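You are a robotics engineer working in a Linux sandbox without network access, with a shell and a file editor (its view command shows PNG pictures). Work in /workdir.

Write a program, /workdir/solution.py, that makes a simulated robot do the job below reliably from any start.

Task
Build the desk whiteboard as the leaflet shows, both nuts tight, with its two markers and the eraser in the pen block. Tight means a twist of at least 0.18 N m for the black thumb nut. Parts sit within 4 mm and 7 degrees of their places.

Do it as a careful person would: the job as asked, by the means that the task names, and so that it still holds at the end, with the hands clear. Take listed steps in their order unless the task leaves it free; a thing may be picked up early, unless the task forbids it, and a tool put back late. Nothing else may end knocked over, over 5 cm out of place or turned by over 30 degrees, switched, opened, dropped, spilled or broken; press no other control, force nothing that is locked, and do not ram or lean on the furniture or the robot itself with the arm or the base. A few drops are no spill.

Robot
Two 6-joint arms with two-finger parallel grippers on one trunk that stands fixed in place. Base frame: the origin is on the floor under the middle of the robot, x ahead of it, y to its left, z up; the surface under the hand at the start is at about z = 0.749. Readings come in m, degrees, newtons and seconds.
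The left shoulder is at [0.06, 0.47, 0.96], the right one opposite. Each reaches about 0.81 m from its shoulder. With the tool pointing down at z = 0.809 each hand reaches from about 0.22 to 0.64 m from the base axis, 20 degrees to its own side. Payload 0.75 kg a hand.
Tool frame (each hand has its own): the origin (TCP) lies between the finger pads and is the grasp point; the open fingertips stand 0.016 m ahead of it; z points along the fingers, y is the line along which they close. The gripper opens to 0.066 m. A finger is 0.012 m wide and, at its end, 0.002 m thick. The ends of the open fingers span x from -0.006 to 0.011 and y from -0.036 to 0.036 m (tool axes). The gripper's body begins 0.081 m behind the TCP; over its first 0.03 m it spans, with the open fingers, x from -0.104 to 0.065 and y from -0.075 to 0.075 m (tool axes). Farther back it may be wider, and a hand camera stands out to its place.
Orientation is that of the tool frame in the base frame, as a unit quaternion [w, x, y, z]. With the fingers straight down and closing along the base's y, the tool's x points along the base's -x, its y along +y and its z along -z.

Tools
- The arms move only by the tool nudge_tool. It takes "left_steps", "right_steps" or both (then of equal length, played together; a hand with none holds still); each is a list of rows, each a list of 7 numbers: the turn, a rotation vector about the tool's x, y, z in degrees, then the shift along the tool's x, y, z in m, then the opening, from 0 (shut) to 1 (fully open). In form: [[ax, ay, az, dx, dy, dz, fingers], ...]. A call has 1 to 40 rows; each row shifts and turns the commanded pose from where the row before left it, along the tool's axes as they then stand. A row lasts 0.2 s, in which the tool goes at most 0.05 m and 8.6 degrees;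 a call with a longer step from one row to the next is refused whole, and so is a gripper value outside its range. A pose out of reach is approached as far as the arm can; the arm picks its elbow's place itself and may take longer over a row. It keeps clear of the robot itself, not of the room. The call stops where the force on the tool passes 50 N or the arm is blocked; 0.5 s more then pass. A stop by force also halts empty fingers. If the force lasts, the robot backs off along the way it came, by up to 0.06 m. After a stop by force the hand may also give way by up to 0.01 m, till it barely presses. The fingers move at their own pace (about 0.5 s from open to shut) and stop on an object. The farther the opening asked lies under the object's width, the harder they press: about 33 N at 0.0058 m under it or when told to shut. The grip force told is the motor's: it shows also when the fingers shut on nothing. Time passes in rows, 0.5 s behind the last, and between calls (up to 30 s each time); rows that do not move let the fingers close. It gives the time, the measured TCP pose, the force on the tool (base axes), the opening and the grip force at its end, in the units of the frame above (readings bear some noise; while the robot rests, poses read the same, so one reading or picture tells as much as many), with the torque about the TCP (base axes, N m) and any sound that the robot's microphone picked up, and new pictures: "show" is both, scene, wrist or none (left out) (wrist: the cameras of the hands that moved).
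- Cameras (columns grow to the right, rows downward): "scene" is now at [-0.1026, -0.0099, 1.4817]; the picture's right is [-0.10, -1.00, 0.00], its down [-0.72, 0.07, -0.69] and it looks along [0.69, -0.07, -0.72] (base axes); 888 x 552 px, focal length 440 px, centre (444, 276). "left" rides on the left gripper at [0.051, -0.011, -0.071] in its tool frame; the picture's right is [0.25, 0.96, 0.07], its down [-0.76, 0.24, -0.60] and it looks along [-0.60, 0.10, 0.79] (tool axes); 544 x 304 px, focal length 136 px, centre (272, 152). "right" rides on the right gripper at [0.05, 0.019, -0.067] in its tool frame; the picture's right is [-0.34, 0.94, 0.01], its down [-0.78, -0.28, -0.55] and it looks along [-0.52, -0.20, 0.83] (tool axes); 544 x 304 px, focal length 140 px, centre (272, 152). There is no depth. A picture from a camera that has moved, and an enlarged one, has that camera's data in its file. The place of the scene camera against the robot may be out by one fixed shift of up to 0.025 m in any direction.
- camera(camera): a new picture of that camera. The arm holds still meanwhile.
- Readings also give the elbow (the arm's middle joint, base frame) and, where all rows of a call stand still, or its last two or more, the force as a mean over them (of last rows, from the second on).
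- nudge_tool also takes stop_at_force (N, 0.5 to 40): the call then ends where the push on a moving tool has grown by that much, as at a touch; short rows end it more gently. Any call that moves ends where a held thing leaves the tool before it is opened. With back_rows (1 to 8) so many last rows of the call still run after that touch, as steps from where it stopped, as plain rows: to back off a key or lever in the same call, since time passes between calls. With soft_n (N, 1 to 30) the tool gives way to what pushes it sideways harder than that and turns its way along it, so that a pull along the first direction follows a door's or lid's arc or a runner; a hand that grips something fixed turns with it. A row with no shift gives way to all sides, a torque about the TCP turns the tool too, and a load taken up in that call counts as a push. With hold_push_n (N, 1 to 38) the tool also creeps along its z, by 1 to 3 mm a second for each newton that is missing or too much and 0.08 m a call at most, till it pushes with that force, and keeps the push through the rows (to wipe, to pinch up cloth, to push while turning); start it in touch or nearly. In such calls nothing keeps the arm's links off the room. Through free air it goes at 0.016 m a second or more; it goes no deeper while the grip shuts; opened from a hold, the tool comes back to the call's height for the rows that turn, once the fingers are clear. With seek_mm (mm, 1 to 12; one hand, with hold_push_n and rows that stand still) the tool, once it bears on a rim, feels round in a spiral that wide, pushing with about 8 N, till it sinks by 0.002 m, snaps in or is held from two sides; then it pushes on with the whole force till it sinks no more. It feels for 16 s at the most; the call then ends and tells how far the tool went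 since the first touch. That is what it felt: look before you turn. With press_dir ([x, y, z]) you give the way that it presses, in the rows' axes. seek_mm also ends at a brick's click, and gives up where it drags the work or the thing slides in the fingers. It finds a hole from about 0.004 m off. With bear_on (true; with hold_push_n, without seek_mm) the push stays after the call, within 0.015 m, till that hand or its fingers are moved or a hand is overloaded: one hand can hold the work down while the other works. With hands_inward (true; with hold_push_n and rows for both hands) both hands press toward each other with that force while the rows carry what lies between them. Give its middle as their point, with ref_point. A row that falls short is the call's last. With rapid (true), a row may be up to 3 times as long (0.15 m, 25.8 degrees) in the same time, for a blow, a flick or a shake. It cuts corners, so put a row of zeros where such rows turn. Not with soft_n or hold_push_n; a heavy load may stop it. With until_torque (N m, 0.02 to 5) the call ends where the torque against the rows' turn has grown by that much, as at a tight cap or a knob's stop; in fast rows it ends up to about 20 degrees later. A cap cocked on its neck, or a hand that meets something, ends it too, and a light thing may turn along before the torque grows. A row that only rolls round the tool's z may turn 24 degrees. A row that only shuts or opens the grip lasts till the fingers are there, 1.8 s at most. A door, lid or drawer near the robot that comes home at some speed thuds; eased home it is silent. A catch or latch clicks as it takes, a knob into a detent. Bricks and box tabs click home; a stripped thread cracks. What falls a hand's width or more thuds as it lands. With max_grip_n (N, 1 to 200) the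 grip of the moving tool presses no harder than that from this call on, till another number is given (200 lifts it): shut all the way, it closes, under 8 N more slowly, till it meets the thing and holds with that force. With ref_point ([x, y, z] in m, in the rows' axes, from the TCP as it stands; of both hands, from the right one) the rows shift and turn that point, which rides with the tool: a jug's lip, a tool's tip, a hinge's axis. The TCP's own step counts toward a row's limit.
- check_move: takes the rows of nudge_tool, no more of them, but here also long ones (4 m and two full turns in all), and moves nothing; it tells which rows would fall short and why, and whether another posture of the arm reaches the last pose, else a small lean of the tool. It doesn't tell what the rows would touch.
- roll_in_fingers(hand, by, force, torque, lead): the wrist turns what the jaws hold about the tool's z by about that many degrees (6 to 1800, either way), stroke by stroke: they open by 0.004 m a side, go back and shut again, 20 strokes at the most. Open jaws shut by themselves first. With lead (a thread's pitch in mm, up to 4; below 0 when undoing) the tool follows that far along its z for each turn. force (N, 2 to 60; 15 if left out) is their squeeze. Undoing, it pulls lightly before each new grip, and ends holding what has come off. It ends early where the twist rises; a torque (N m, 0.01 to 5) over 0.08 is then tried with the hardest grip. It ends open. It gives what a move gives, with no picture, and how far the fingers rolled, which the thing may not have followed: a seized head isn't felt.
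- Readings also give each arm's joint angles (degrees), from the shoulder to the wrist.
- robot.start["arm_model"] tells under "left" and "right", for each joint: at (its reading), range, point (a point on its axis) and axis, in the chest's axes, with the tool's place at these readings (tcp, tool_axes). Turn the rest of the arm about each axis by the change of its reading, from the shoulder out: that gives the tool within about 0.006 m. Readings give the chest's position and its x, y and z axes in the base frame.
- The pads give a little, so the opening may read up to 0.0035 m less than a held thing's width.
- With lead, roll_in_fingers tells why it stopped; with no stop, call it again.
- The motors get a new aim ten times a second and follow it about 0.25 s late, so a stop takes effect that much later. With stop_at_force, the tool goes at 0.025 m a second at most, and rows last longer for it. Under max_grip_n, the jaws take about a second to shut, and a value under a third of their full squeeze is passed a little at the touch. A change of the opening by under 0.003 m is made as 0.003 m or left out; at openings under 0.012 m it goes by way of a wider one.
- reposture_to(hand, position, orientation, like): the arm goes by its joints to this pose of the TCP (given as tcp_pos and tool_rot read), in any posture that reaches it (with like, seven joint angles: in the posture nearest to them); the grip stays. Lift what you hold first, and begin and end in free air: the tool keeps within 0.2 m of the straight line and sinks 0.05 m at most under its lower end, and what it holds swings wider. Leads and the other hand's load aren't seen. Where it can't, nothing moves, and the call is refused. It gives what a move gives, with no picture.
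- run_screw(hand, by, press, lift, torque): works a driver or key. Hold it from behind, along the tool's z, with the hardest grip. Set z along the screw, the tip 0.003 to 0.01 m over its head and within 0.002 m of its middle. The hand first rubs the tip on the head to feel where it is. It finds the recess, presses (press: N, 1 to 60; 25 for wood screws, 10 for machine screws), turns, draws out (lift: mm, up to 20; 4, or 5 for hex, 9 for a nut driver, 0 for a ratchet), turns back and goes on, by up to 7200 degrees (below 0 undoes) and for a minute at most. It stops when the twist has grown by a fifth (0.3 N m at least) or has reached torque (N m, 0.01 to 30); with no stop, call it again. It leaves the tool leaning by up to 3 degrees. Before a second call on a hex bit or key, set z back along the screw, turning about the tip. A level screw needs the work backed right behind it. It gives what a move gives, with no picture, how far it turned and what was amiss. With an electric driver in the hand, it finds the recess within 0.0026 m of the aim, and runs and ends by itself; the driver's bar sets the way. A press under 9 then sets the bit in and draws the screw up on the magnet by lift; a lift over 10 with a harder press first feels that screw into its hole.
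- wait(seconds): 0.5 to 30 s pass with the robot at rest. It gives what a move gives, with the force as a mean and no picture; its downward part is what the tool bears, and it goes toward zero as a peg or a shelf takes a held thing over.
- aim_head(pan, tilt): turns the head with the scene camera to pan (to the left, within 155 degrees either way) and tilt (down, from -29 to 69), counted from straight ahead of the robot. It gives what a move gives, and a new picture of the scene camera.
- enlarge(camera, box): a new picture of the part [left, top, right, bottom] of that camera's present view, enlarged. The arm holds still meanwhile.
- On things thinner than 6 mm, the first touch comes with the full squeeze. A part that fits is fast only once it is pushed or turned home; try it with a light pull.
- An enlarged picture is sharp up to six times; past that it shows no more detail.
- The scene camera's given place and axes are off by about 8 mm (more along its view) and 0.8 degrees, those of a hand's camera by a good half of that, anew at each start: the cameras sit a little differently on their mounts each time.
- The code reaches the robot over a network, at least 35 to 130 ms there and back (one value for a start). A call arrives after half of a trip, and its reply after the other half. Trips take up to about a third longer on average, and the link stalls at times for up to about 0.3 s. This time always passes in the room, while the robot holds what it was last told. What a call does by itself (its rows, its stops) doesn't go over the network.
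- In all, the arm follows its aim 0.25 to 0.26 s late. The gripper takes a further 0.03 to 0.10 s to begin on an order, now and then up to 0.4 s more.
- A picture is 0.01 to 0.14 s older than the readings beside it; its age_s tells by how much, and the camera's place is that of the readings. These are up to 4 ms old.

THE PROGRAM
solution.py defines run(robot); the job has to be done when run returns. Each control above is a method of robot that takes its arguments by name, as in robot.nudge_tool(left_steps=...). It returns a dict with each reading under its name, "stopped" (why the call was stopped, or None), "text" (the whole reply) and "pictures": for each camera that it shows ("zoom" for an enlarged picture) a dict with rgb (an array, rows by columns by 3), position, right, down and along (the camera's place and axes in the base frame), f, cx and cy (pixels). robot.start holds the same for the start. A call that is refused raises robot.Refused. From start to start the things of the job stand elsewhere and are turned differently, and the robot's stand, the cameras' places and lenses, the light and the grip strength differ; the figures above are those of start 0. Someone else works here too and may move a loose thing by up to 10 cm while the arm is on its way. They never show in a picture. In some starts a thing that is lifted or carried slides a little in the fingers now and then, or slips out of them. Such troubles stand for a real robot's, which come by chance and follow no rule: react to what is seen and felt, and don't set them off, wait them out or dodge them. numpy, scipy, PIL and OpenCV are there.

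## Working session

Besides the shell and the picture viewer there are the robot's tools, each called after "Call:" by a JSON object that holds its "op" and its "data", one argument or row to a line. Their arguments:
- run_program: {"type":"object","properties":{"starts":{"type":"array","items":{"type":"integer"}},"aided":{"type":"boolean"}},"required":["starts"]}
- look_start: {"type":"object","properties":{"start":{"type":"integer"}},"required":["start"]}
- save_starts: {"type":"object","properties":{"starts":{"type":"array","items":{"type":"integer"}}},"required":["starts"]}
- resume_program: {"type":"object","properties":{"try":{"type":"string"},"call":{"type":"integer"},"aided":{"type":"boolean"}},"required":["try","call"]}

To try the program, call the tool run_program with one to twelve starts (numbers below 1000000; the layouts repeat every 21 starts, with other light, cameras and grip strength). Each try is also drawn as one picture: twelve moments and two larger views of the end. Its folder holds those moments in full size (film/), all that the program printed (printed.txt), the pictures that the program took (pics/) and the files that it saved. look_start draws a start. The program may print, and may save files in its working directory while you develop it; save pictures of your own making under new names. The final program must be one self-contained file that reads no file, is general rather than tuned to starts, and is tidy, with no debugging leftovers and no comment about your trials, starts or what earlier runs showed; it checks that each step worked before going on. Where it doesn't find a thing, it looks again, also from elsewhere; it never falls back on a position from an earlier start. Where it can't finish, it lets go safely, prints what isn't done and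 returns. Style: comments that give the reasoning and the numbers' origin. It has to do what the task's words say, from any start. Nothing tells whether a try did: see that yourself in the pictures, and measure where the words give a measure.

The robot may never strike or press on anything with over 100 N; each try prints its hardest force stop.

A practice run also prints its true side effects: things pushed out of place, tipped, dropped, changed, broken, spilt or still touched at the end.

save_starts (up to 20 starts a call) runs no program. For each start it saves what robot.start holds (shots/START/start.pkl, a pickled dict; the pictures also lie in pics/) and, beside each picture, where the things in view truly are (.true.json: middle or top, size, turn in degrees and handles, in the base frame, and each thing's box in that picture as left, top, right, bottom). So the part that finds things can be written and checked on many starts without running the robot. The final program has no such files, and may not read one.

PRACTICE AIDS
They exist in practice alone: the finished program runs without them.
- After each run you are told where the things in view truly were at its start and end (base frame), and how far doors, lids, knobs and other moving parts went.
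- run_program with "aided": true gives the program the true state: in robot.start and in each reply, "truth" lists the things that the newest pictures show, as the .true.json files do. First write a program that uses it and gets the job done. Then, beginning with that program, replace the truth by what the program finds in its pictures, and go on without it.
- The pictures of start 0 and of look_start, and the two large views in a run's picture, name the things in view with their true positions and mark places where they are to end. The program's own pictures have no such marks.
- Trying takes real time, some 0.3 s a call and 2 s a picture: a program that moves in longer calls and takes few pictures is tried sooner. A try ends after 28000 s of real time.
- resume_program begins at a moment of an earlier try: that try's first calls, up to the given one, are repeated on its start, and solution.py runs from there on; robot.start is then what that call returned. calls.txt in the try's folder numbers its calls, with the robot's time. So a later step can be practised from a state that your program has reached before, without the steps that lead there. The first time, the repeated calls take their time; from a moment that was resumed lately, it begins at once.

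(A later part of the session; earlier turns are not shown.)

```bash
cd /workdir && cat src/f_cell.py src/i_jobs.py src/k_run.py
```

```text
# ----------------------------------------------------------------------------
# The cell: arms, cameras and parts in one model. All that rests on the desk,
# and the scene camera too, is placed against the framing board (its frame is
# that of the foot at its place); the calibration says where that is for the arms.
# ----------------------------------------------------------------------------
class Calibration:
    """Board pose, scale and each arm's errors, from where the cameras saw themselves against the board."""

    # Per arm: the joints' zeros, the camera on its bracket and the shoulder's place.
    ARM = np.r_[np.array([1.2, 0.5, 0.4, 3, 1.5, 3]) * DEG, [4] * 3, [0.4 * DEG] * 3, [1.5] * 3]
    # Board place, yaw and scale come first; the task gives the desk's height to 1 cm.
    DOUBT = np.r_[300, 300, 10, 0.5, 0.05, ARM, ARM]
    UNMODELLED = spread(0.45, 0.13)

    def __init__(self, cell):
        self.cell, self.sights = cell, []
        self.told_eye = cell.eye.T
        self.begin = np.r_[cell.board.T[:2, 3], 749 + BOARD, heading(cell.board.T), 0.97, np.zeros(30)]
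        self.x = self.begin.copy()
        self.solve()

    def of_arm(self, x, arm):
        part = x[5:20] if arm.side > 0 else x[20:]
        return part[:6], twisted(arm.mount, part[6:12]), shifted(arm.nominal, part[12:])

    def misses(self, x, sights):
        def in_room(T):
            return pose(x[:3], rz(x[3])) @ poses(T[..., :3, 3] * x[4], T[..., :3, :3])

        out = np.zeros((len(sights) + 1, 6))
        out[-1] = twist_between(in_room(self.unscaled(self.cell.eye.T)), self.told_eye)
        for arm in self.cell.arms:
            own = [k for k, sight in enumerate(sights) if sight[0] is arm]
            if own:
                zero, mount, base = self.of_arm(x, arm)
                seen = in_room(np.array([sights[k][2] for k in own])) @ inverse(mount)
                out[own] = twist_between(seen, forward(base, np.array([sights[k][1] for k in own]) + zero))
        return out

    def slopes(self, sights):
        here = self.misses(self.x, sights)
        steps = 1e-4 * self.DOUBT
        return here, np.stack([self.misses(self.x + step, sights) - here for step in np.diag(steps)], -1) / steps

    def unscaled(self, T):
        local = inverse(self.cell.board.T) @ T
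        return pose(local[:3, 3] / self.cell.scale, local[:3, :3])

    def sight(self, arm, cov):
        return arm, arm.read, self.unscaled(arm.camera.T), np.linalg.inv(cov + self.UNMODELLED)

    def solve(self):
        # The scene camera's told place: 8 mm and 0.8 degrees off, and shifted by up to 25 mm.
        weights = np.array([s[3] for s in self.sights] + [np.linalg.inv(spread(15, 0.8))])
        for n in range(7):
            miss, J = self.slopes(self.sights)
            # A picture that was matched wrongly must not count: weigh down what stays far off.
            size = np.einsum("ni,nij,nj->n", miss, weights, miss)
            W = weights / (1 + size / (20 * 10 ** max(0, 4 - n)))[:, None, None]
            self.cov = np.linalg.inv(np.einsum("nia,nib->ab", J, W @ J) + np.diag(self.DOUBT ** -2.0))
            self.x -= self.cov @ (np.einsum("nia,nij,nj->a", J, W, miss) + (self.x - self.begin) / self.DOUBT ** 2)
        self.cell.board.T = pose(self.x[:3], rz(self.x[3]))
        self.cell.rescale(self.x[4])
        for arm in self.cell.arms:
            arm.zero, arm.camera.local, arm.base = self.of_arm(self.x.copy(), arm)
            arm.root = arm.base
            arm.place_hand()

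    def doubt(self, arm):
        """Covariance of that hand's pose against the board."""
        J = self.slopes([self.sight(arm, 0)])[1][0]
        return J @ self.cov @ J.T + self.UNMODELLED


def put_back(places):
    for body, local in places.items():
        body.local = local


def block_of(hulls):
    shape = Shape()
    shape.boxes = np.column_stack([hulls, np.zeros(len(hulls))])
    return shape.done()


class Cell:
    LINK_SHAPES = [block_of(hulls) for hulls in ARM_HULLS]
    DECK = Body("deck", block_of(TRUNK[:3]))

    def __init__(self, robot):
        self.robot, self.scale = robot, 0.97
        self.arms = [Arm(robot, "left"), Arm(robot, "right")]
        self.board = Part("framing board", board_shape, self.scale)
        self.foot = Part("foot", foot_shape, self.scale, self.board)
        data = robot.start["pictures"]["scene"]
        self.eye = Camera("scene", data, camera_pose(data), self.board)
        self.parts, self.calibration = [], None

    def other(self, arm):
        return self.arms[arm is self.arms[0]]

    def things(self):
        return [self.foot, self.board] + [p for p in self.parts if p.found]

    def resting(self):
        return [b for b in self.things() if self.board in b.chain()]

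    def landmarks(self):
        return [b for b in self.resting() if not b.sways]

    def rescale(self, scale):
        for body in self.parts + [self.eye]:
            if self.board in body.chain():
                body.local = pose(body.local[:3, 3] * scale / self.scale, body.local[:3, :3])
        for body in self.parts + [self.foot, self.board]:
            body.shape = made(body.recipe, scale)
        self.scale = scale

    def spot(self, x, y, z):
        return apply(self.board.T, self.scale * np.stack([x, y, z], -1))

    # Seeing.

    def occluders(self):
        robot = []
        for arm in self.arms:
            *frames, tool = links(arm.root, arm.q)
            robot += [Body("link", shape, T, margin=4) for shape, T in zip(self.LINK_SHAPES, frames)]
            robot.append(Body("hand", block_of(np.vstack([fingers(arm.gap), PALM])), None, arm.hand, 0.5))
        return self.things() + robot + [self.DECK]

    def snap(self, camera, points=None, most=6.0, border=12):
        """A picture, enlarged at most so many times, that just takes in these points."""
        lens = camera.lens
        if points is not None:
            uv = np.clip(lens.project(np.reshape(points, (-1, 3)))[0], 0, lens.size)
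            zoom = min(most, (lens.size / (np.ptp(uv, axis=0) + 2 * border)).min())
            if zoom > 1.15:
                half = lens.size / zoom / 2
                middle = np.clip((uv.min(0) + uv.max(0)) / 2, half, lens.size - half)
                reply = self.robot.enlarge(camera=camera.name, box=np.r_[middle - half, middle + half].tolist())
                return Picture(reply["pictures"]["zoom"], camera)
        return Picture(self.robot.camera(camera=camera.name)["pictures"][camera.name], camera)

    def read_arms(self):
        """Read both arms anew; tells how far a hand has moved since its last reading."""
        before, reply = [arm.hand.T for arm in self.arms], self.robot.wait(seconds=0.5)
        for arm in self.arms:
            arm.note(reply)
        return max(norm((T - arm.hand.T)[:3, 3]) for T, arm in zip(before, self.arms))

    def still_pictures(self, views):
        # A joint that sticks may give way by millimetres seconds later; the pictures then don't belong together.
        for _ in range(3):
            pictures = [self.snap(*view) for view in views]
            if self.read_arms() < 0.5:
                break
            self.robot.say("    crept")  #DEV
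        return pictures

    def sight(self, arm):
        """Find the hand against the things on the desk, and let the calibration learn from it."""
        doubt = 2 * self.calibration.doubt(arm) + spread(1, 0.3)
        pictures, things, others = [self.snap(arm.camera)], self.landmarks(), self.occluders()
        fit = Fit(pictures, things, others, {arm.hand: doubt}, tries=60 if doubt[0, 0] > 30 else 12, spacing=6)
        if fit.support()[1] > 60:
            points = np.vstack([p.points for p in fit.probes])
            nearest = np.argsort(np.linalg.norm(points - arm.camera.T[:3, 3], axis=1))[:len(points) // 2]
            pictures.append(self.snap(arm.camera, np.median(points[nearest], axis=0), 1.8))
            fit = Fit(pictures, things, others, {arm.hand: spread(2, 0.5)}, tries=4, spacing=7)
            good = fit.support()[0] > 0.52
            self.robot.fitlog("sight", fit, pictures, str(twist_between(forward(arm.root, arm.q), arm.hand.T) * [1, 1, 1, 57, 57, 57]))  #DEV
            if good:
                self.calibration.sights.append(self.calibration.sight(arm, 4 * fit.cov))
                self.calibration.solve()
                return True
        arm.place_hand()
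        return False

    def survey(self, priors, views, mishap=None):
        """Measure the bodies in priors in new pictures, and the hands that see or hold them as well.

        mishap ({body: covariance}) is a rare, bigger move; it is believed where it fits clearly better."""
        pictures, others = self.still_pictures(views), self.occluders()
        involved = {node for body in [*priors, *(p.camera for p in pictures)] for node in body.chain()}
        arms = [arm for arm in self.arms if arm.hand in involved]
        seen = [*priors, *(b for b in self.landmarks() if b not in priors)]
        priors = {**priors, **{arm.hand: arm.doubt + arm.play() for arm in arms}}
        before = {node: node.local for node in priors}
        fit = Fit(pictures, seen, others, priors, tries=10, spacing=7)
        if mishap:
            usual = {node: node.local for node in priors}
            put_back(before)
            rare = Fit(pictures, seen, others, {**priors, **mishap}, tries=24, spacing=7)
            body = list(mishap)[0]; self.robot.say("    usual %.2f %d rare %.2f %d" % (*fit.support(body), *rare.support(body)), "merit %.1f %.1f" % (fit.merit(), rare.merit()), tw(usual[body], body.local))  #DEV
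            if rare.merit() > fit.merit() + 5:
                fit = rare
            else:
                put_back(usual)
        self.robot.fitlog("survey " + self.robot.tag, Fit(pictures, self.things(), others, {}, tries=1), pictures, " ".join("%s %.2f %d" % (b.name, *fit.support(b)) for b in priors if b.shape) + "".join(" trim" + str(tw(forward(a.base, a.q), a.hand.T)) for a in arms))  #DEV
        for arm in arms:
            arm.trim()
        return fit

    # Moving.

    def obstacles(self, arm=None, without=()):
        """All that stands in an arm's way; with arm None, the other arm is left out."""
        sets = [placed(np.eye(4), TRUNK)]
        if self.board.found:
            sets += [boxes_of([b for b in self.resting() if b not in without]), placed(self.board.T, surroundings(self.scale))]
        else:
            sets.append(placed(np.eye(4), spans((200, 1200, -1200, 1200, 0, 1000))))      # no part stands higher
        if arm:
            other = self.other(arm)
            sets.append(arm_boxes(other.root, other.q, other.gap, other.load if other.load not in without else None, 4))
        return joined(sets)

    def go(self, arm, goal, margin=28.0, pace=0.85):
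        """Free travel to a posture. Close to its ends the way may be as narrow as they are."""
        arm.root, arm.way_out = arm.base, None
        arm.place_hand()
        if arm.lost_track:
            arm.reposture(arm.q)
        start, fixed = arm.planned, self.obstacles(arm)
        gap = arm.gap if arm.load else max(arm.gap, arm.opening)

        def room(q):
            return clearance(arm_boxes(arm.root, q, gap, arm.load), fixed, margin + 1)

        ends = np.array([start, goal])
        narrow = np.minimum(room(ends) - 1.5, 0.4 * margin)
        least = min(0, slack(ends).min() - 1)

        def free(a, b):
            q = a + np.linspace(0, 1, int(np.abs(b - a) @ LEVER / 22) + 2)[:, None] * (b - a)
            away = np.linalg.norm((q[:, None] - ends) * LEVER, axis=2)
            need = np.minimum(margin, (narrow + 0.15 * away).min(1))
            return (slack(q).min() >= least and (room(q[::4]) >= need[::4]).all() and (room(q) >= need).all()
                    and own_room(q, arm.load).min() > 0)

        def exits(q):
            T = forward(arm.root, q)
            return [backward(arm.root, up(back(T, a), b), np.sign(q[4])) for a, b in ((50, 0), (0, 70), (50, 90), (30, 200))]

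        while not (corners := route(start, goal, free, exits)):
            margin, narrow = 0.65 * margin, np.minimum(narrow, 0.26 * margin)
            if margin < 10:
                raise Setback(f"the {arm.name} arm has no free way")
        arm.bias = arm.bias * math.exp(-norm((goal - start) * LEVER) / 400)
        arm.travel(corners, pace * (0.7 if arm.load else 1))
        arm.way_out = forward(arm.root, goal)
        if self.calibration:
            arm.doubt = 3 * self.calibration.doubt(arm) + spread(0.5, 0.1)

    def park(self, arm):
        # Out to its side, where it hides nothing from the scene camera and leaves the desk to the other arm.
        q = np.array([12 * arm.side, -20, 100, 0, 75, 0]) * DEG
        if arm.flip < 0:
            q[3:5] = math.copysign(150 * DEG, arm.planned[3]), -q[4]
        q[5] = np.clip(arm.planned[5], -2.5, 2.5)
        if norm((q - arm.planned) * LEVER) > 60:
            self.go(arm, q)

    def viewpoints(self, arm, targets, distances, margin, count=400):
        """Random postures from which the hand's camera looks down on one of the targets."""
        target = np.reshape(targets, (-1, 3))[RANDOM.integers(np.size(targets) // 3, size=count)]
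        R = (about(2, RANDOM.uniform(-math.pi, math.pi, count)) @ about(1, RANDOM.uniform(95, 180, count) * DEG)
             @ about(2, RANDOM.uniform(-math.pi, math.pi, count)))
        # The fingers fill the bottom of the picture, so the target is put a little over its middle.
        sight = R @ arm.mount[:3, :3] @ unit(np.array([0, -0.3, 1]))
        T = poses(target - RANDOM.uniform(*distances, (count, 1)) * sight - R @ arm.mount[:3, 3], R)
        q = np.vstack([backward(arm.base, T[sight[:, 2] < -0.6], flip) for flip in SIDES])
        q = q[ease(q) > 5]
        q = q[own_room(q) > 5]
        return q[clearance(arm_boxes(arm.base, q, OPEN, arm.load), self.obstacles(arm), margin + 1) > margin]

    def tour(self, arm):
        """Look at the board from postures that differ widely, till the arm's errors are known."""
        targets = [self.spot(x, arm.side * y, 0) for x in (-110, -50, 10) for y in (-20, 80, 180, 260)]
        been, good = [], sum(sight[0] is arm for sight in self.calibration.sights)
        for _ in range(18):
            margin = 35 + 45 / (1 + good) ** 2
            q = self.viewpoints(arm, targets, (170, 280), margin, 900)
            way = np.abs(q - arm.planned).max(1) + 0.5 * (q[:, 4] * arm.flip < 0)
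            news = np.linalg.norm((q[:, None] - np.array(been)) * [2, 2, 1.5, 0.8, 1, 0.6], axis=2).min(1) if been else 0
            been.append(q[np.argmax(np.minimum(news, 2.2) - 0.5 * way)])
            self.go(arm, been[-1], margin - 5)
            good += self.sight(arm)
            if good >= 10:
                return self.park(arm)
        raise Setback(f"the {arm.name} hand's camera does not make out the board")


POST_PLAY = spread(0.2, [0.6, 0.6, 1])      # a post leans in its socket, by up to 3 mm at its top


class Job:
    """How one part is built in. Sizes are nominal; seat(h) is the part's pose h mm over its place."""

    DEPTH = 0.0        # how far it goes in
    SLIDES = (0,)      # how much of that it may slide by itself, where no hand fits any more
    PITCHES = (0,)     # by how many degrees the hand may tip up about the part, once its mates guide it
    LIFT = 30.0        # how far it is raised straight when it is taken up
    LEAD_IN = (1.0, 1.0)     # how near, along the foot's x and y, its keys have to come
    PRESS = 8.0        # the command goes this far past the seat; the arm gives about 0.7 N for each mm
    KEYS = [(0, 0, 0)]       # the spots of the part that meet their mates first

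    def __init__(self, cell, part, mates, place):
        self.cell, self.part, self.mates, self.place = cell, part, mates, place
        self.depth, self.lift = cell.scale * self.DEPTH, self.LIFT

    def seat(self, height):
        return self.mates[0].T @ pose(self.cell.scale * self.place[:3, 3] + height * EZ, self.place[:3, :3])

    def endings(self):
        return [(low, pitch * DEG, (low / 20) ** 2 + pitch / 25) for low in self.SLIDES for pitch in self.PITCHES]

    def guide(self, height, low, pitch):
        """The frame that the grip follows on the way in. The hand tips up over the last 60 mm."""
        return self.seat(height) @ pose(R=ry(pitch * np.clip(1 - (height - low) / 60, 0, 1)))

    def entry(self, start, end):
        """The way from one height to another on which the part meets its mates: pairs of height and side step."""
        return [(height, np.eye(4)) for height in np.linspace(start, end, 7)]

    def bearer(self):
        return self.mates[0]

    def keys(self, T):
        return apply(T, self.cell.scale * np.array(self.KEYS, float))

    def height(self):
        """How high the part's highest key is over its seat."""
        return (self.keys(self.part.T) - self.keys(self.seat(0)))[:, 2].max()

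    def sideways(self, step=np.eye(4)):
        """How far its keys are off their way in, as a share of what the lead-ins take."""
        miss = (self.keys(self.part.T) - self.keys(self.seat(self.height()) @ step)) @ self.cell.foot.T[:3, :2]
        return np.linalg.norm(miss / self.LEAD_IN, axis=1).max()

    def loose_mates(self):
        """The parts that take this one, with how far they may have moved since they were last measured."""
        return {m: POST_PLAY if m.recipe is post_shape else spread([1 + m.sways] * 2 + [0.3], 0.3)
                for m in self.mates if m in self.cell.parts}


class RestJob(Job):
    """A part is set down on the framing board, to be taken up again."""

    PRESS, LEAD_IN = 2.0, (4.0, 4.0)


class PostJob(Job):
    DEPTH, LIFT = SOCKET_TOP - PLATE, 45.0


class SlatJob(Job):
    """Rails, cork and panel run down the grooves of both posts."""

    # Let go more than 30 mm up, a slat see-saws on the lower finger till its ends leave the grooves.
    SLIDES, PITCHES, KEYS = (0, 8, 16, 24), (0, 15, 25, 35), [(0, side * SPAN / 2, 0) for side in SIDES]

    def __init__(self, cell, part, mates, place):
        super().__init__(cell, part, mates, place)
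        self.depth = cell.scale * (self.DEPTH or POST_TOP - place[2, 3])

    def seat(self, height):
        z = self.cell.scale * (self.place[2, 3] - PLATE) + height
        left, right = (apply(post.T, z * EZ) for post in self.mates)
        across = left - right
        return pose((left + right) / 2, rz(math.atan2(-across[0], across[1])))

    def bearer(self):
        return self.cell.foot

    def entry(self, start, end):
        # Lengthwise there is 0.8 mm of play and no lead-in. So the left end goes in first, 2 mm short of
        # its groove's bottom; pushed against that, it leaves the right end all the play there is.
        if self.DEPTH:
            return super().entry(start, end)
        stations = np.array([(start + 5, -1.6, -2.4), (start - 3, -1.6, -2.4), (start - 3, 2.6, -2.4),
                             (start - 13, 2.6, -2.4), (end, 0, 0)])
        rows = np.array([np.interp(range(15), (0, 4, 7, 11, 14), column) for column in stations.T]).T
        return [(height, pose(y * EY, rx(roll * DEG))) for height, y, roll in rows]


class PanelJob(SlatJob):
    SLIDES, PITCHES = range(0, 57, 8), (0,)


class BarJob(SlatJob):
    DEPTH, SLIDES, PITCHES, KEYS = POST_LENGTH - POST_BODY, (0, 14), (0,), [(0, side * STUD_Y, 0) for side in SIDES]


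class SignJob(Job):
    DEPTH, KEYS = PEG, [(0, side * 30, 0) for side in SIDES]


class NutJob(Job):
    """A nut slides half way down its stud; there the thread begins."""

    THREAD = 5.0
    DEPTH, PRESS = POST_LENGTH - POST_BODY - BAR - THREAD, 3.0

    def loose_mates(self):
        # The stud itself is small and shiny, but the bar goes where it goes.
        post, bar = self.mates
        holes = apply(bar.T, self.cell.scale * np.array([(0, side * STUD_Y, BAR) for side in SIDES]))
        bar.T = shifted(bar.T, min(self.seat(-self.THREAD)[:3, 3] - holes, key=norm))
        bar.attach(post)
        return {post: POST_PLAY, bar: doubt_about(bar, self.seat(0), spread(0.4, [0.5, 0.5, 1]))}


class BlockJob(Job):
    DEPTH, KEYS = PIN_TOP - PLATE, [(0, side * PIN_Y, 0) for side in SIDES]


class MarkerJob(Job):
    DEPTH, LIFT = 24.0, 42.0


class EraserJob(Job):
    DEPTH, KEYS = 12.0, [(0, side * 29, 0) for side in SIDES]


# The leaflet, step by step: the part, how it goes in, the steps whose parts take it (none: the foot), its place on them.
STEPS = {
    "left post": ("post", PostJob, [], pose((FRAME_X, POST_Y, PLATE))),
    "right post": ("post", PostJob, [], pose((FRAME_X, -POST_Y, PLATE), rz(math.pi))),
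    "lower rail": ("rail", SlatJob, ["left post", "right post"], pose(SOCKET_TOP * EZ)),
    "cork": ("cork", SlatJob, ["left post", "right post"], pose((SOCKET_TOP + RAIL) * EZ)),
    "upper rail": ("rail", SlatJob, ["left post", "right post"], pose((SOCKET_TOP + RAIL + CORK) * EZ)),
    "panel": ("panel", PanelJob, ["left post", "right post"], pose((SOCKET_TOP + 2 * RAIL + CORK) * EZ)),
    "bar": ("bar", BarJob, ["left post", "right post"], pose(POST_TOP * EZ)),
    "sign": ("sign", SignJob, ["bar"], pose((BAR - PEG) * EZ)),
    "left nut": ("nut", NutJob, ["left post", "bar"], pose((0, STUD_Y - POST_Y, POST_BODY + BAR + NutJob.THREAD))),
    "right nut": ("nut", NutJob, ["right post", "bar"], pose((0, STUD_Y - POST_Y, POST_BODY + BAR + NutJob.THREAD))),
    "block": ("block", BlockJob, [], pose((PIN_X, 0, PLATE))),
    "eraser": ("eraser", EraserJob, ["block"], pose((0, POCKET_Y, BLOCK - EraserJob.DEPTH))),
    "blue marker": ("blue marker", MarkerJob, ["block"], pose((0, HOLE_YS[0], BLOCK - MarkerJob.DEPTH))),
    "red marker": ("red marker", MarkerJob, ["block"], pose((0, HOLE_YS[1], BLOCK - MarkerJob.DEPTH))),
}


def get_bearings(cell):
    """Clear the view, find the board and the parts, and learn how the arms' readings are off."""
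    if not cell.board.found:
        for arm in cell.arms:
            arm.reposture(arm.q)
            arm.follow(arm.line(up(arm.hand.T, max(1080 - arm.hand.T[2, 3], 0)), 25))
        for arm in cell.arms:
            cell.park(arm)
        # Straight ahead the whole desk is in view; a second try looks from a little aside.
        reply = cell.robot.aim_head(pan=RANDOM.uniform(-4, 4), tilt=45)
        cell.eye.T = camera_pose(reply["pictures"]["scene"])
        first_look(cell)
        cell.calibration = Calibration(cell)
    for arm in cell.arms:
        cell.tour(arm)
    for part in cell.parts:
        if not part.found:
            seek(cell, part, 4)


def run(robot):
    cell = Cell(robot)
    builder = Builder(cell)
    try:
        builder.persist(lambda: get_bearings(cell), 3)
        robot.checkpoint(builder, "cal")  #DEV
        builder.persist(builder.clear_the_back)
        for name in STEPS:
            robot.say("=====", name)  #DEV
            builder.persist(lambda: builder.step(name))
            robot.checkpoint(builder, name)  #DEV
        print("The whiteboard is built.")
    except (Setback, robot.Refused) as trouble:
        print(f"Giving up, as {trouble}. Not done:", ", ".join(name for name in STEPS if name not in builder.done))
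        try:
            builder.recover()
            for arm in cell.arms:
                if arm.load and not builder.set_aside(arm.load):
                    print(f"There is no safe place to let go of the {arm.load.name}.")
        except (Setback, robot.Refused) as trouble:
            print("The hands could not be cleared, as", trouble)
```

```bash
cd /workdir && cat src/g_finding.py
```

```text
# ----------------------------------------------------------------------------
# Finding things. Every way in which a part can lie on the desk is tried at
# every spot of its colour; the edges in the picture then pick among these.
# ----------------------------------------------------------------------------
# Ranges of log(red / green), log(blue / green) and log(green), less those of the framing board in the
# same picture, which takes out the light and the camera's cast. Twice as wide as the spread in pictures.
COLOURS = {"post": (0.03, 0.22, -0.32, 0.12, -3, 0.5), "rail": (0.02, 0.12, 0.04, 0.2, -1.4, -0.3),
           "cork": (0.2, 0.55, -0.75, -0.2, -1.5, 0), "panel": (0.02, 0.15, -0.08, 0.12, -0.6, 0.8),
           "bar": (0.02, 0.15, 0.015, 0.12, -0.8, 0.3), "sign": (0.05, 0.5, -4, -0.55, -1.2, 0.7),
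           "block": (-3, -0.4, -0.14, 0.4, -1.4, 0.4), "eraser": (-3, -0.4, -1.5, -0.14, -1.2, 0.4),
           "nut": (-0.02, 0.17, -0.02, 0.22, -3, -0.7), "blue marker": (-1.2, 0.2, 0.55, 2, -1.8, -0.3),
           "red marker": (0.7, 2.5, -1.6, 0.4, -2.2, -0.6)}
STANDING, LYING, UPSIDE_DOWN, ON_END = np.eye(3), ry(90 * DEG), ry(math.pi), rx(90 * DEG)
# The faces that a part may rest on, each with the turn (degrees) after which it looks the same again.
RESTS = {post_shape: [(STANDING, 90), (LYING, 360)], rail_shape: [(STANDING, 180)],
         cork_shape: [(STANDING, 180), (LYING, 180)], panel_shape: [(STANDING, 180), (LYING, 180)],
         bar_shape: [(STANDING, 180), (LYING, 180)], sign_shape: [(STANDING, 180), (LYING, 360)],
         nut_shape: [(STANDING, 1), (LYING, 360)], block_shape: [(STANDING, 180), (LYING, 360)],
         marker_shape: [(STANDING, 1), (LYING, 360)], eraser_shape: [(STANDING, 180), (LYING, 360), (ON_END, 360)]}
# Turns that hardly change a part's outline: a close look at groove, holes, pegs, collar or felt tells them apart.
LOOKALIKES = {post_shape: [rz(k * 90 * DEG) for k in (1, 2, 3)], rail_shape: [LYING], sign_shape: [UPSIDE_DOWN],
              nut_shape: [UPSIDE_DOWN], block_shape: [rz(math.pi), UPSIDE_DOWN, rx(math.pi)],
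              eraser_shape: [LYING, UPSIDE_DOWN, LYING.T]}
DESK = (-300, 170, -480, 480)      # where parts may lie (x0, x1, y0, y1): 10 cm round the board, or to the desk's edge


def plain_post_shape(shape):
    """A post without its groove, whose many lines would fit any long edge."""
    shape.box(0, 0, 0, POST_BODY, 18, 18)
    shape.rod(0, 0, POST_BODY, POST_LENGTH, 3, rings=())


def tones(rgb):
    red, green, blue = np.moveaxis(np.log(rgb + 8), -1, 0)
    return np.stack([red - green, blue - green, green], -1)


def hull_corners(T, hull):
    return apply(T, hull[:3] + hull[3:] * np.array(list(itertools.product(SIDES, repeat=3))))


def core(part):
    """The box of a part that has its colour: its body, or a marker's cap."""
    return part.shape.hulls[int(part.recipe is marker_shape)]


def turn_per_mm(hull):
    """The turns about a box's axes that move its corners by 1 mm."""
    return np.minimum(1 / np.hypot(hull[[4, 5, 3]], hull[[5, 3, 4]]), 0.06)


class Clues:
    """The colours and edges in a picture, outside of the things that are known already."""

    BINS = 12
    SIDES = unit(np.array([v for v in itertools.product((-3, -1, 1, 3), repeat=3) if np.abs(v).sum() < 6]))

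    def __init__(self, cell, picture, known):
        self.picture, eye = picture, picture.camera.T[:3, 3]
        spots = cell.spot(*np.mgrid[-210:100:15, -370:380:15, 1:2].reshape(3, -1))
        spots = spots[picture.shows(spots) & unhidden(eye, spots, known)]
        if len(spots) > 25:
            picture.camera.cast = np.median(tones(picture.sample(picture.project(spots)[0])), axis=0)
        self.tones = tones(cv2.blur(picture.smooth, (3, 3))) - picture.camera.cast
        self.covered = np.pad(np.zeros(picture.size[::-1] - 2, np.uint8), 1, constant_values=2)
        for body in known:
            for hull in body.shape.hulls[body in (cell.board, cell.foot):]:      # parts may lie on their plates
                uv, depth = picture.project(hull_corners(body.T, grown(hull, 0.7)))
                if depth.min() > 10:
                    cv2.fillConvexPoly(self.covered, cv2.convexHull(np.rint(uv).astype(np.int32)), 1 + (body is not cell.board))
        self.distances = None

    def edge_distances(self):
        """For each direction of an edge, how far every pixel is from one."""
        if self.distances is None:
            image = cv2.GaussianBlur(self.picture.smooth, (0, 0), 0.8)
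            dx, dy = (cv2.Sobel(image, cv2.CV_32F, *order) for order in ((1, 0), (0, 1)))
            limit = 8 * (3.5 + 2.5 * self.picture.grain)
            found = cv2.Canny((8 * dx).astype(np.int16), (8 * dy).astype(np.int16), limit, 2 * limit, L2gradient=True)
            v, u = np.nonzero(found & (self.covered < 2))
            slope = np.angle(-((dx[v, u] + 1j * dy[v, u]) ** 2).sum(1)) / (2 * math.pi) * self.BINS
            self.distances = np.zeros((self.BINS,) + found.shape, np.float32)
            for k in range(self.BINS):
                near = np.abs((slope - k + self.BINS / 2) % self.BINS - self.BINS / 2) < 0.95
                plain = np.ones_like(found)
                plain[v[near], u[near]] = 0
                self.distances[k] = cv2.distanceTransform(plain, cv2.DIST_L2, 3)
        return self.distances

    def pixels(self, q):
        lens, depth = self.picture, np.maximum(q[2], 1)
        u, v = (np.clip(float(lens.f) * q[k] / depth + float(lens.centre[k] + 0.5), 0, lens.size[k] - 1).astype(np.int32)
                for k in (0, 1))
        return v * int(lens.size[0]) + u

    def in_camera(self, T, points, shift=1):
        C = (inverse(self.picture.camera.T) @ T)[:, :3].astype(np.float32)
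        return C.transpose(1, 0, 2) @ np.column_stack([points, np.full(len(points), shift)]).T.astype(np.float32)

    def colour_map(self, part):
        """1 where a pixel has the part's colour, -1 where it has another, 0 where something known is in the way."""
        limits = np.array(COLOURS[part.name], float)
        match = cv2.inRange(self.tones, limits[::2], limits[1::2])
        match = cv2.morphologyEx(cv2.medianBlur(match, 3), cv2.MORPH_CLOSE, np.ones((7, 7), np.uint8))
        return np.where(self.covered, 0, np.where(match, 1, -1)).astype(np.int8).ravel()

    def colour(self, colours, T, points):
        return colours[self.pixels(self.in_camera(T, points))].mean(1)

    def edges(self, T, pieces, shown, blur):
        """For each pose, how much more often than by chance these edge pieces have an edge within about blur mm."""
        q, d = self.in_camera(T, pieces[:, :3]), self.in_camera(T, pieces[:, 3:6], 0)
        across = np.array([d[i] * q[j] - d[j] * q[i] for i, j in ((1, 2), (2, 0), (0, 1))])
        q += across * (pieces[:, 7].astype(np.float32) / np.sqrt((across * across).sum(0) + 1e-6))
        k = (np.arctan2(-across[0], across[1]) * (self.BINS / math.pi) + (self.BINS + 0.5)).astype(np.int32) % self.BINS
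        pixels = self.pixels(q)
        off = self.edge_distances().reshape(self.BINS, -1)[k, pixels] / (float(blur * self.picture.f) / q[2] + 0.5)
        side = (np.einsum("nji,nj->ni", T[:, :3, :3], self.picture.camera.T[:3, 3] - T[:, :3, 3]) @ self.SIDES.T).argmax(1)
        return ((1 / (1 + off ** 2) ** 2 - 0.25) * (shown[side] & (self.covered.ravel()[pixels] < 2))).mean(1)

    def resting_poses(self, cell, part, colours, area, R, period):
        """Poses on a grid over the area, fine enough for no edge to be more than about 2 mm off."""
        hull, found = core(part), []
        xy = np.mgrid[area[0]:area[1]:3.0, area[2]:area[3]:3.0].reshape(2, -1).T
        on_plate, on_board = ((np.abs(xy - b.shape.hulls[0, :2] / cell.scale) < b.shape.hulls[0, 3:5] / cell.scale).all(1)
                              for b in (cell.foot, cell.board))
        middles = cell.spot(*xy.T, PLATE * on_plate + BOARD * (on_board - 1.0))
        middles += EZ * ((hull[:3] - part.shape.corners) @ R[2]).max()
        middles = middles[colours[self.pixels(self.in_camera(np.eye(4)[None], middles))[0]] >= 0]
        ends = hull[:3] + np.outer((-0.8, -0.3, 0.3, 0.8), hull[3:] * (np.arange(3) == hull[3:].argmax()))
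        for yaw in np.arange(0, period * DEG, 4 / np.linalg.norm((R * hull[3:])[:2])):
            T = poses(middles - rz(yaw) @ R @ hull[:3], np.broadcast_to(rz(yaw) @ R, (len(middles), 3, 3)))
            found.append(T[self.colour(colours, T, ends) > 0.2].astype(np.float32))
        return np.vstack(found)

    def candidates(self, cell, part, area):
        """For each face that the part may rest on, level or leaning: the few poses that the picture favours most."""
        hull, colours = core(part), self.colour_map(part)
        pieces = made(plain_post_shape, cell.scale).pieces if part.recipe is post_shape else part.shape.pieces
        taken = joined([boxes_of([b for b in cell.resting() if b is not cell.board]),
                        placed(cell.board.T, surroundings(cell.scale)[1:5])])
        inside = hull[:3] + hull[3:] * RANDOM.uniform(-0.8, 0.8, (24, 3))
        odds = 1 / np.sqrt(pieces[:, 14])
        pieces = pieces[RANDOM.choice(len(pieces), 200, p=odds / odds.sum())]
        shown = np.array([~part.shape.hides(1e4 * side, pieces[:, :3], -0.06) for side in self.SIDES]) | (pieces[:, 7] != 0)
        for R, period in RESTS[part.recipe]:
            T = self.resting_poses(cell, part, colours, area, R, period)
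            globals().get("COUNTS", []).append(len(T))  #DEV
            if not len(T):
                continue
            for few, keep in ((30, 10000), (120, 1500)):
                score = [self.edges(T[k:k + 2000], pieces[:few], shown[:, :few], 3.5) for k in range(0, len(T), 2000)]
                T = T[np.argsort(-np.concatenate(score))[:keep]]
            T = T[clearance(placed(T, hull[None]), taken, 1) > -5]
            for leaning in (0, 1) if len(T) else ():
                T = self.apart(T.astype(float), part, 3, 24)
                steps = np.r_[1, 1, 0, turn_per_mm(hull) * np.maximum(np.abs(R[2]), 1.5 * leaning)]
                for blur in (4, 4, 3, 3, 3, 2, 2, 1.5, 1.5)[4 - 4 * leaning:]:
                    move = RANDOM.normal(size=(16, len(T), 6)) * steps * 0.45 * blur * (RANDOM.random((16, len(T), 6)) < 0.6)
                    move[0] = 0
                    turn = Rotation.from_rotvec(move[..., 3:].reshape(-1, 3)).as_matrix().reshape(16, -1, 3, 3)
                    tried = shifted(T @ poses(hull[:3] - turn @ hull[:3], turn), move[..., :3]).reshape(-1, 4, 4)
                    score = self.edges(tried, pieces, shown, blur) + 0.1 * self.colour(colours, tried, inside)
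                    T = tried.reshape(16, -1, 4, 4)[score.reshape(16, -1).argmax(0), range(len(T))]
                T = T[np.argsort(-score.reshape(16, -1).max(0))]
                yield R is not STANDING, leaning, self.apart(T, part, 5, 4)

    @staticmethod
    def apart(T, part, by, count):
        spots, kept = T[:, :3, :3] @ part.shape.corners.T + T[:, :3, 3:], []
        left = np.arange(len(T))
        while len(left) and len(kept) < count:
            kept.append(left[0])
            left = left[np.linalg.norm(spots[left] - spots[left[0]], axis=1).max(1) > by]
        return T[kept]


def come_to_rest(cell, part, eye):
    """One picture leaves the distance open: slide the part along the line of sight till something bears it."""
    floors = cell.scale * spans((-200, -105, 335, 365, 0, 4), (-195, -181, -210, -130, 0, 5))      # of the holders
    bearers = placed(cell.board.T, np.vstack([surroundings(cell.scale)[0], cell.board.shape.hulls[[0, 5, 6]],
                                              cell.foot.shape.hulls[0], floors]))
    T = shifted(np.tile(part.T, (200, 1, 1)), np.linspace(-30, 30, 200)[:, None] * unit(part.middle - eye))
    free = np.flatnonzero(clearance(placed(T, part.shape.hulls), bearers, 2) > -0.15)
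    if len(free):
        part.T = T[free[-1]]


def depth_doubt(body, eye, mm):
    """Covariance of a shift along the line of sight."""
    sight = np.r_[mm * unit(body.middle - eye.T[:3, 3]), 0, 0, 0]
    return np.outer(sight, sight)


def best_pose(part, guesses, pictures, others, prior, tries=4):
    """Fit the part from each of the guesses, and leave it at the best; prior(part) is the doubt of a guess."""
    results = []
    for T in guesses:
        part.T = T
        fit = Fit(pictures, [part], others, {part: prior(part)}, tries=tries, rounds=2 + (tries > 4), spacing=5)
        merit = fit.merit(chance=0.45)
        # Most parts stand as they will in the end, so any other attitude has to fit clearly better.
        results.append((merit - 0.6 * math.sqrt(abs(merit)) * (part.T[2, 2] < 0.6), fit, part.T))
    globals().get("MERITS", []).append([(round(r[0], 1), round(r[1].support()[0], 2)) for r in results])  #DEV
    merit, fit, part.T = max(results, key=lambda result: result[0])
    return merit, fit


def lying_doubt(part, mm, leaning=1):
    """Covariance of a part whose corners may be so many mm off."""
    turns = mm * turn_per_mm(core(part)) / DEG * np.maximum(np.abs(part.T[2, :3]), leaning)
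    return doubt_about(part, part.T @ pose(core(part)[:3]), spread(mm, turns))


def lookalikes(part, T):
    turns = [STANDING] + LOOKALIKES.get(part.recipe, [])
    return [T @ turned_about(np.eye(4), part.shape.middle if part.recipe is eraser_shape else core(part)[:3] * EZ, R)
            for R in turns]


def search(cell, part, picture, area):
    """Put the part where the picture most likely shows it in that area; tells whether it does show there."""
    part.found = False
    known, eye = cell.occluders(), picture.camera.T[:3, 3]
    best = 0, 0, part.T, True
    for fallen, leaning, guesses in Clues(cell, picture, known).candidates(cell, part, area):
        guesses = [T for guess in guesses for T in lookalikes(part, guess)]
        best_pose(part, guesses, [picture], known, lambda p: lying_doubt(p, 1.5, leaning))
        merit, fit = best_pose(part, lookalikes(part, part.T), [picture], known, lambda p: lying_doubt(p, 2.5, leaning), 8)
        come_to_rest(cell, part, eye)
        merit *= 1 - 0.2 * leaning       # the freedom to lean would improve any fit a little
        best = max(best, (merit, fit.least_support(part), part.T, bool(leaning)), key=lambda found: found[0])
        if fit.support()[0] > 0.72 and merit > 6:
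            break
    merit, support, part.T, part.sways = best
    part.found = merit > 2.2 and support > 0.42
    cell.robot.say("  search", part.name, "m %.1f s %.2f" % (merit, support), part.found, "lean" * part.sways, np.rint(apply(inverse(cell.board.T), part.middle) / cell.scale), "up", part.T[:3, 2])  #DEV
    globals()["LAST"] = best  #DEV
    return part.found


def area_about(cell, part, by):
    x, y, _ = apply(inverse(cell.board.T), part.middle) / cell.scale
    return x - by, x + by, y - by, y + by


def find_board(cell):
    """The foot is the one dark oblong on the desk; the board's own edges then place the scene camera against it."""
    picture, told = cell.snap(cell.eye), cell.eye.T
    grid = np.moveaxis(np.mgrid[200:900:4, -560:560:4, 775:776], 0, -1)[:, :, 0]
    shade = tones(picture.sample(picture.project(grid)[0]))[..., 2]
    yaws, contrast = np.arange(-30, 31, 2) * DEG, []
    for yaw in yaws:
        xy = np.moveaxis(np.mgrid[-180:181:4, -180:181:4], 0, -1) @ rz(yaw)[:2, :2]
        out = np.concatenate([xy, -xy], -1) - (66, 146, 66, 146)
        masks = [out.max(-1) < -6] + [(out[..., k] > 0) & (out.max(-1) < 18) for k in range(4)]
        inside, *rims = (cv2.filter2D(shade, -1, mask / mask.sum()) for mask in masks)
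        contrast.append((np.min(rims, axis=0) + np.mean(rims, axis=0) / 2 - 1.5 * inside) * picture.shows(grid, 60))
    contrast, fixtures = np.array(contrast), [cell.foot, cell.board]
    for _ in range(4):
        k, i, j = best_of(-contrast)
        contrast[:, max(i - 8, 0):i + 8, max(j - 8, 0):j + 8] = 0
        cell.board.T = pose((*grid[i, j, :2], 749 + BOARD), rz(yaws[k]))
        cell.eye.T = told
        for seen, share in (([cell.foot], 1), ([cell.foot], 0.5), (fixtures, 0.4), (fixtures, 0.2)):
            # Turning the camera about the foot keeps the foot, which is placed already, where it is in the picture.
            doubt = doubt_about(cell.eye, cell.foot.T, spread(7, [1.5, 1.5, 3.5])) + depth_doubt(cell.foot, cell.eye, 35)
            fit = Fit([picture], seen, fixtures, {cell.eye: share ** 2 * doubt}, tries=30, spacing=4)
        cell.robot.say("  board", grid[i, j], fit.support())  #DEV
        if fit.support()[0] > 0.5:
            cell.board.found = True
            return
    raise Setback("the framing board with the foot is not to be seen")


def panorama(cell):
    """The whole desk, put together from six enlarged pictures."""
    lens = cell.eye.lens
    wide, high = (lens.size // 3).tolist()
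    top = int(np.clip(lens.project(cell.spot(-40, 0, 20))[0][1] - high, 0, high))
    tiles = [[cell.robot.enlarge(camera="scene", box=[u, v, u + wide, v + high])["pictures"]["zoom"]
              for u in (0, wide, 2 * wide)] for v in (top, top + high)]
    return Picture({**tiles[0][0], "rgb": np.vstack([np.hstack([t["rgb"] for t in row]) for row in tiles])}, cell.eye)


def look_over(cell, picture):
    """See that the loose parts still lie where they did, and look for those that don't."""
    loose, known = [p for p in cell.parts if p.parent is cell.board], cell.occluders()
    for part in loose:
        if part.found:
            before = part.local
            fit = Fit([picture], [part], known, {part: lying_doubt(part, 0.6)}, tries=3, rounds=2, spacing=5)
            part.found, part.local = fit.least_support(part) > 0.36 or fit.support()[1] < 15, before
            if not part.found: cell.robot.say("  gone", part.name, fit.support(), fit.least_support(part))  #DEV
    for part in loose:
        if not part.found:
            # Posts mirror the desk and have no colour of their own: far from their last place, much passes for one.
            last = part.local
            search(cell, part, picture, area_about(cell, part, 190) if part.recipe is post_shape else DESK)
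            if not part.found or any(norm(part.middle - spot) < 12 for spot in part.mirages):
                part.found, part.local = False, last


def first_look(cell):
    find_board(cell)
    picture, fixtures = panorama(cell), cell.things()
    Fit([picture], fixtures, fixtures, {cell.eye: doubt_about(cell.eye, cell.foot.T, spread(2, 0.5))}, spacing=6)
    cell.parts = [Part(name, recipe, cell.scale, cell.board) for name, recipe in KIT]
    for part in cell.parts:
        part.T = pose(cell.spot(0, 350, 0))       # the search for the posts begins round their holders
    for _ in range(2):
        look_over(cell, picture)
    cell.robot.fitlog("first", Fit([picture], cell.things(), cell.things(), {}, tries=1), [picture], big=True)  #DEV


def look_at(cell, points, part=None):
    """Bring a hand's camera close to these points, on another side than the scene camera and out of its way."""
    middle, eye, options = points.mean(0), cell.eye.T[:3, 3], []
    rays = (points[:8, None] + unit(eye - points[:8])[:, None] * np.arange(50, 500, 50)[:, None]).reshape(-1, 3)
    rays, others = placed(np.eye(4), np.hstack([rays, 0 * rays + 15])), [b for b in cell.resting() if b is not part]
    for arm in cell.arms:
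        q = cell.viewpoints(arm, middle, (110, 210), 32, 1200)
        q = q[np.argsort(np.abs(q - arm.planned).max(1))[:30]]
        places = (forward(arm.base, q) @ arm.camera.local)[:, :3, 3]
        for posture, place, room in zip(q, places, clearance(arm_boxes(arm.base, q, OPEN), rays)):
            cost = (4 * (1 - unhidden(place, points, others).mean()) + 1.5 * (room < 0) + norm(place - middle) / 100
                    + 2 * (unit(place - middle) @ unit(eye - middle)) ** 2 + 0.5 * np.abs(posture - arm.planned).max())
            options.append((cost + max(38 - posture[2] / DEG, 0) / 10, arm, posture))
    if not options:
        raise Setback("no hand's camera gets near enough")
    _, arm, posture = min(options, key=lambda option: option[0])
    cell.park(cell.other(arm))
    arm.opening = OPEN
    cell.go(arm, posture)
    cell.robot.tag = "look"  #DEV
    cell.survey({}, [(arm.camera, None)])
    return arm


def inspect(cell, part):
    """Measure a loose part from two sides, which also shows the way round that it lies."""
    arm = look_at(cell, corners(part), part)
    views = [(cell.eye, around(corners(part), 10)), (arm.camera, around(corners(part), 22), 3)]
    size = part.shape.high - part.shape.low
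    if part.recipe in (post_shape, rail_shape):
        ends = apply(part.T, part.shape.middle + np.outer(SIDES, (size / 2 - 15) * (size == size.max())))
        end = ends[0] if part.recipe is post_shape else min(ends, key=lambda end: norm(end - arm.camera.T[:3, 3]))
        views.append((arm.camera, around(end, 25), 4))
    pictures, others = cell.still_pictures(views), cell.occluders()

    def fitted(guesses):
        fit = best_pose(part, guesses, pictures, others, lambda p: lying_doubt(p, 2) + depth_doubt(p, cell.eye, 5), 8)[1]
        cell.robot.fitlog("inspect " + part.name, fit, pictures, "%s least %.2f %.2f %s" % (MERITS[-1], fit.least_support(part, arm.camera), fit.least_support(part, cell.eye), tw(before, part.T)))  #DEV
        return fit.least_support(part, arm.camera)

    before, leaning = part.T, part.sways
    support = fitted(lookalikes(part, before))
    if leaning or support < 0.55:
        guesses, area = [part.T], area_about(cell, part, 40)
        for picture in pictures[:2]:
            if search(cell, part, picture, area):
                guesses += lookalikes(part, part.T)
        support = fitted(guesses)
    part.found = support > 0.42
    if not part.found:
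        part.T = before
        part.mirages.append(part.middle)
        raise Setback(f"the {part.name} is not where it was seen")


def seek(cell, part, views):
    """Look for a part with the hands' cameras, first where the scene camera can't see."""
    spots = cell.spot(*np.mgrid[DESK[0] + 50:DESK[1] - 30:20, DESK[2] + 40:DESK[3] - 30:20, 8:9].reshape(3, -1))
    spots = spots[clearance(placed(poses(spots, np.tile(STANDING, (len(spots), 1, 1))), np.zeros((1, 6))),
                            cell.obstacles()) > 5]
    worth = 1.0 + 30 * ~unhidden(cell.eye.T[:3, 3], spots, cell.resting() + [cell.DECK])
    for spot in part.mirages:
        worth += 200 * (np.linalg.norm((spots - spot)[:, :2], axis=1) < 40)
    close = np.linalg.norm(spots[:, None] - spots, axis=2) < 70
    for _ in range(views):
        near = close[np.argmax(close @ worth)]
        targets = spots[RANDOM.choice(len(spots), 16, p=near * worth / (near @ worth))]
        worth[near] *= 0.3
        try:
            arm = look_at(cell, targets)
        except Setback:
            continue
        picture = cell.snap(arm.camera, around(targets, np.ptp(part.shape.corners, axis=0).max() / 2), 3)
        if search(cell, part, picture, DESK):
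            break
        worth[picture.shows(spots, 25) & unhidden(arm.camera.T[:3, 3], spots, cell.occluders())] *= 0.01
    for arm in cell.arms:
        cell.park(arm)
```

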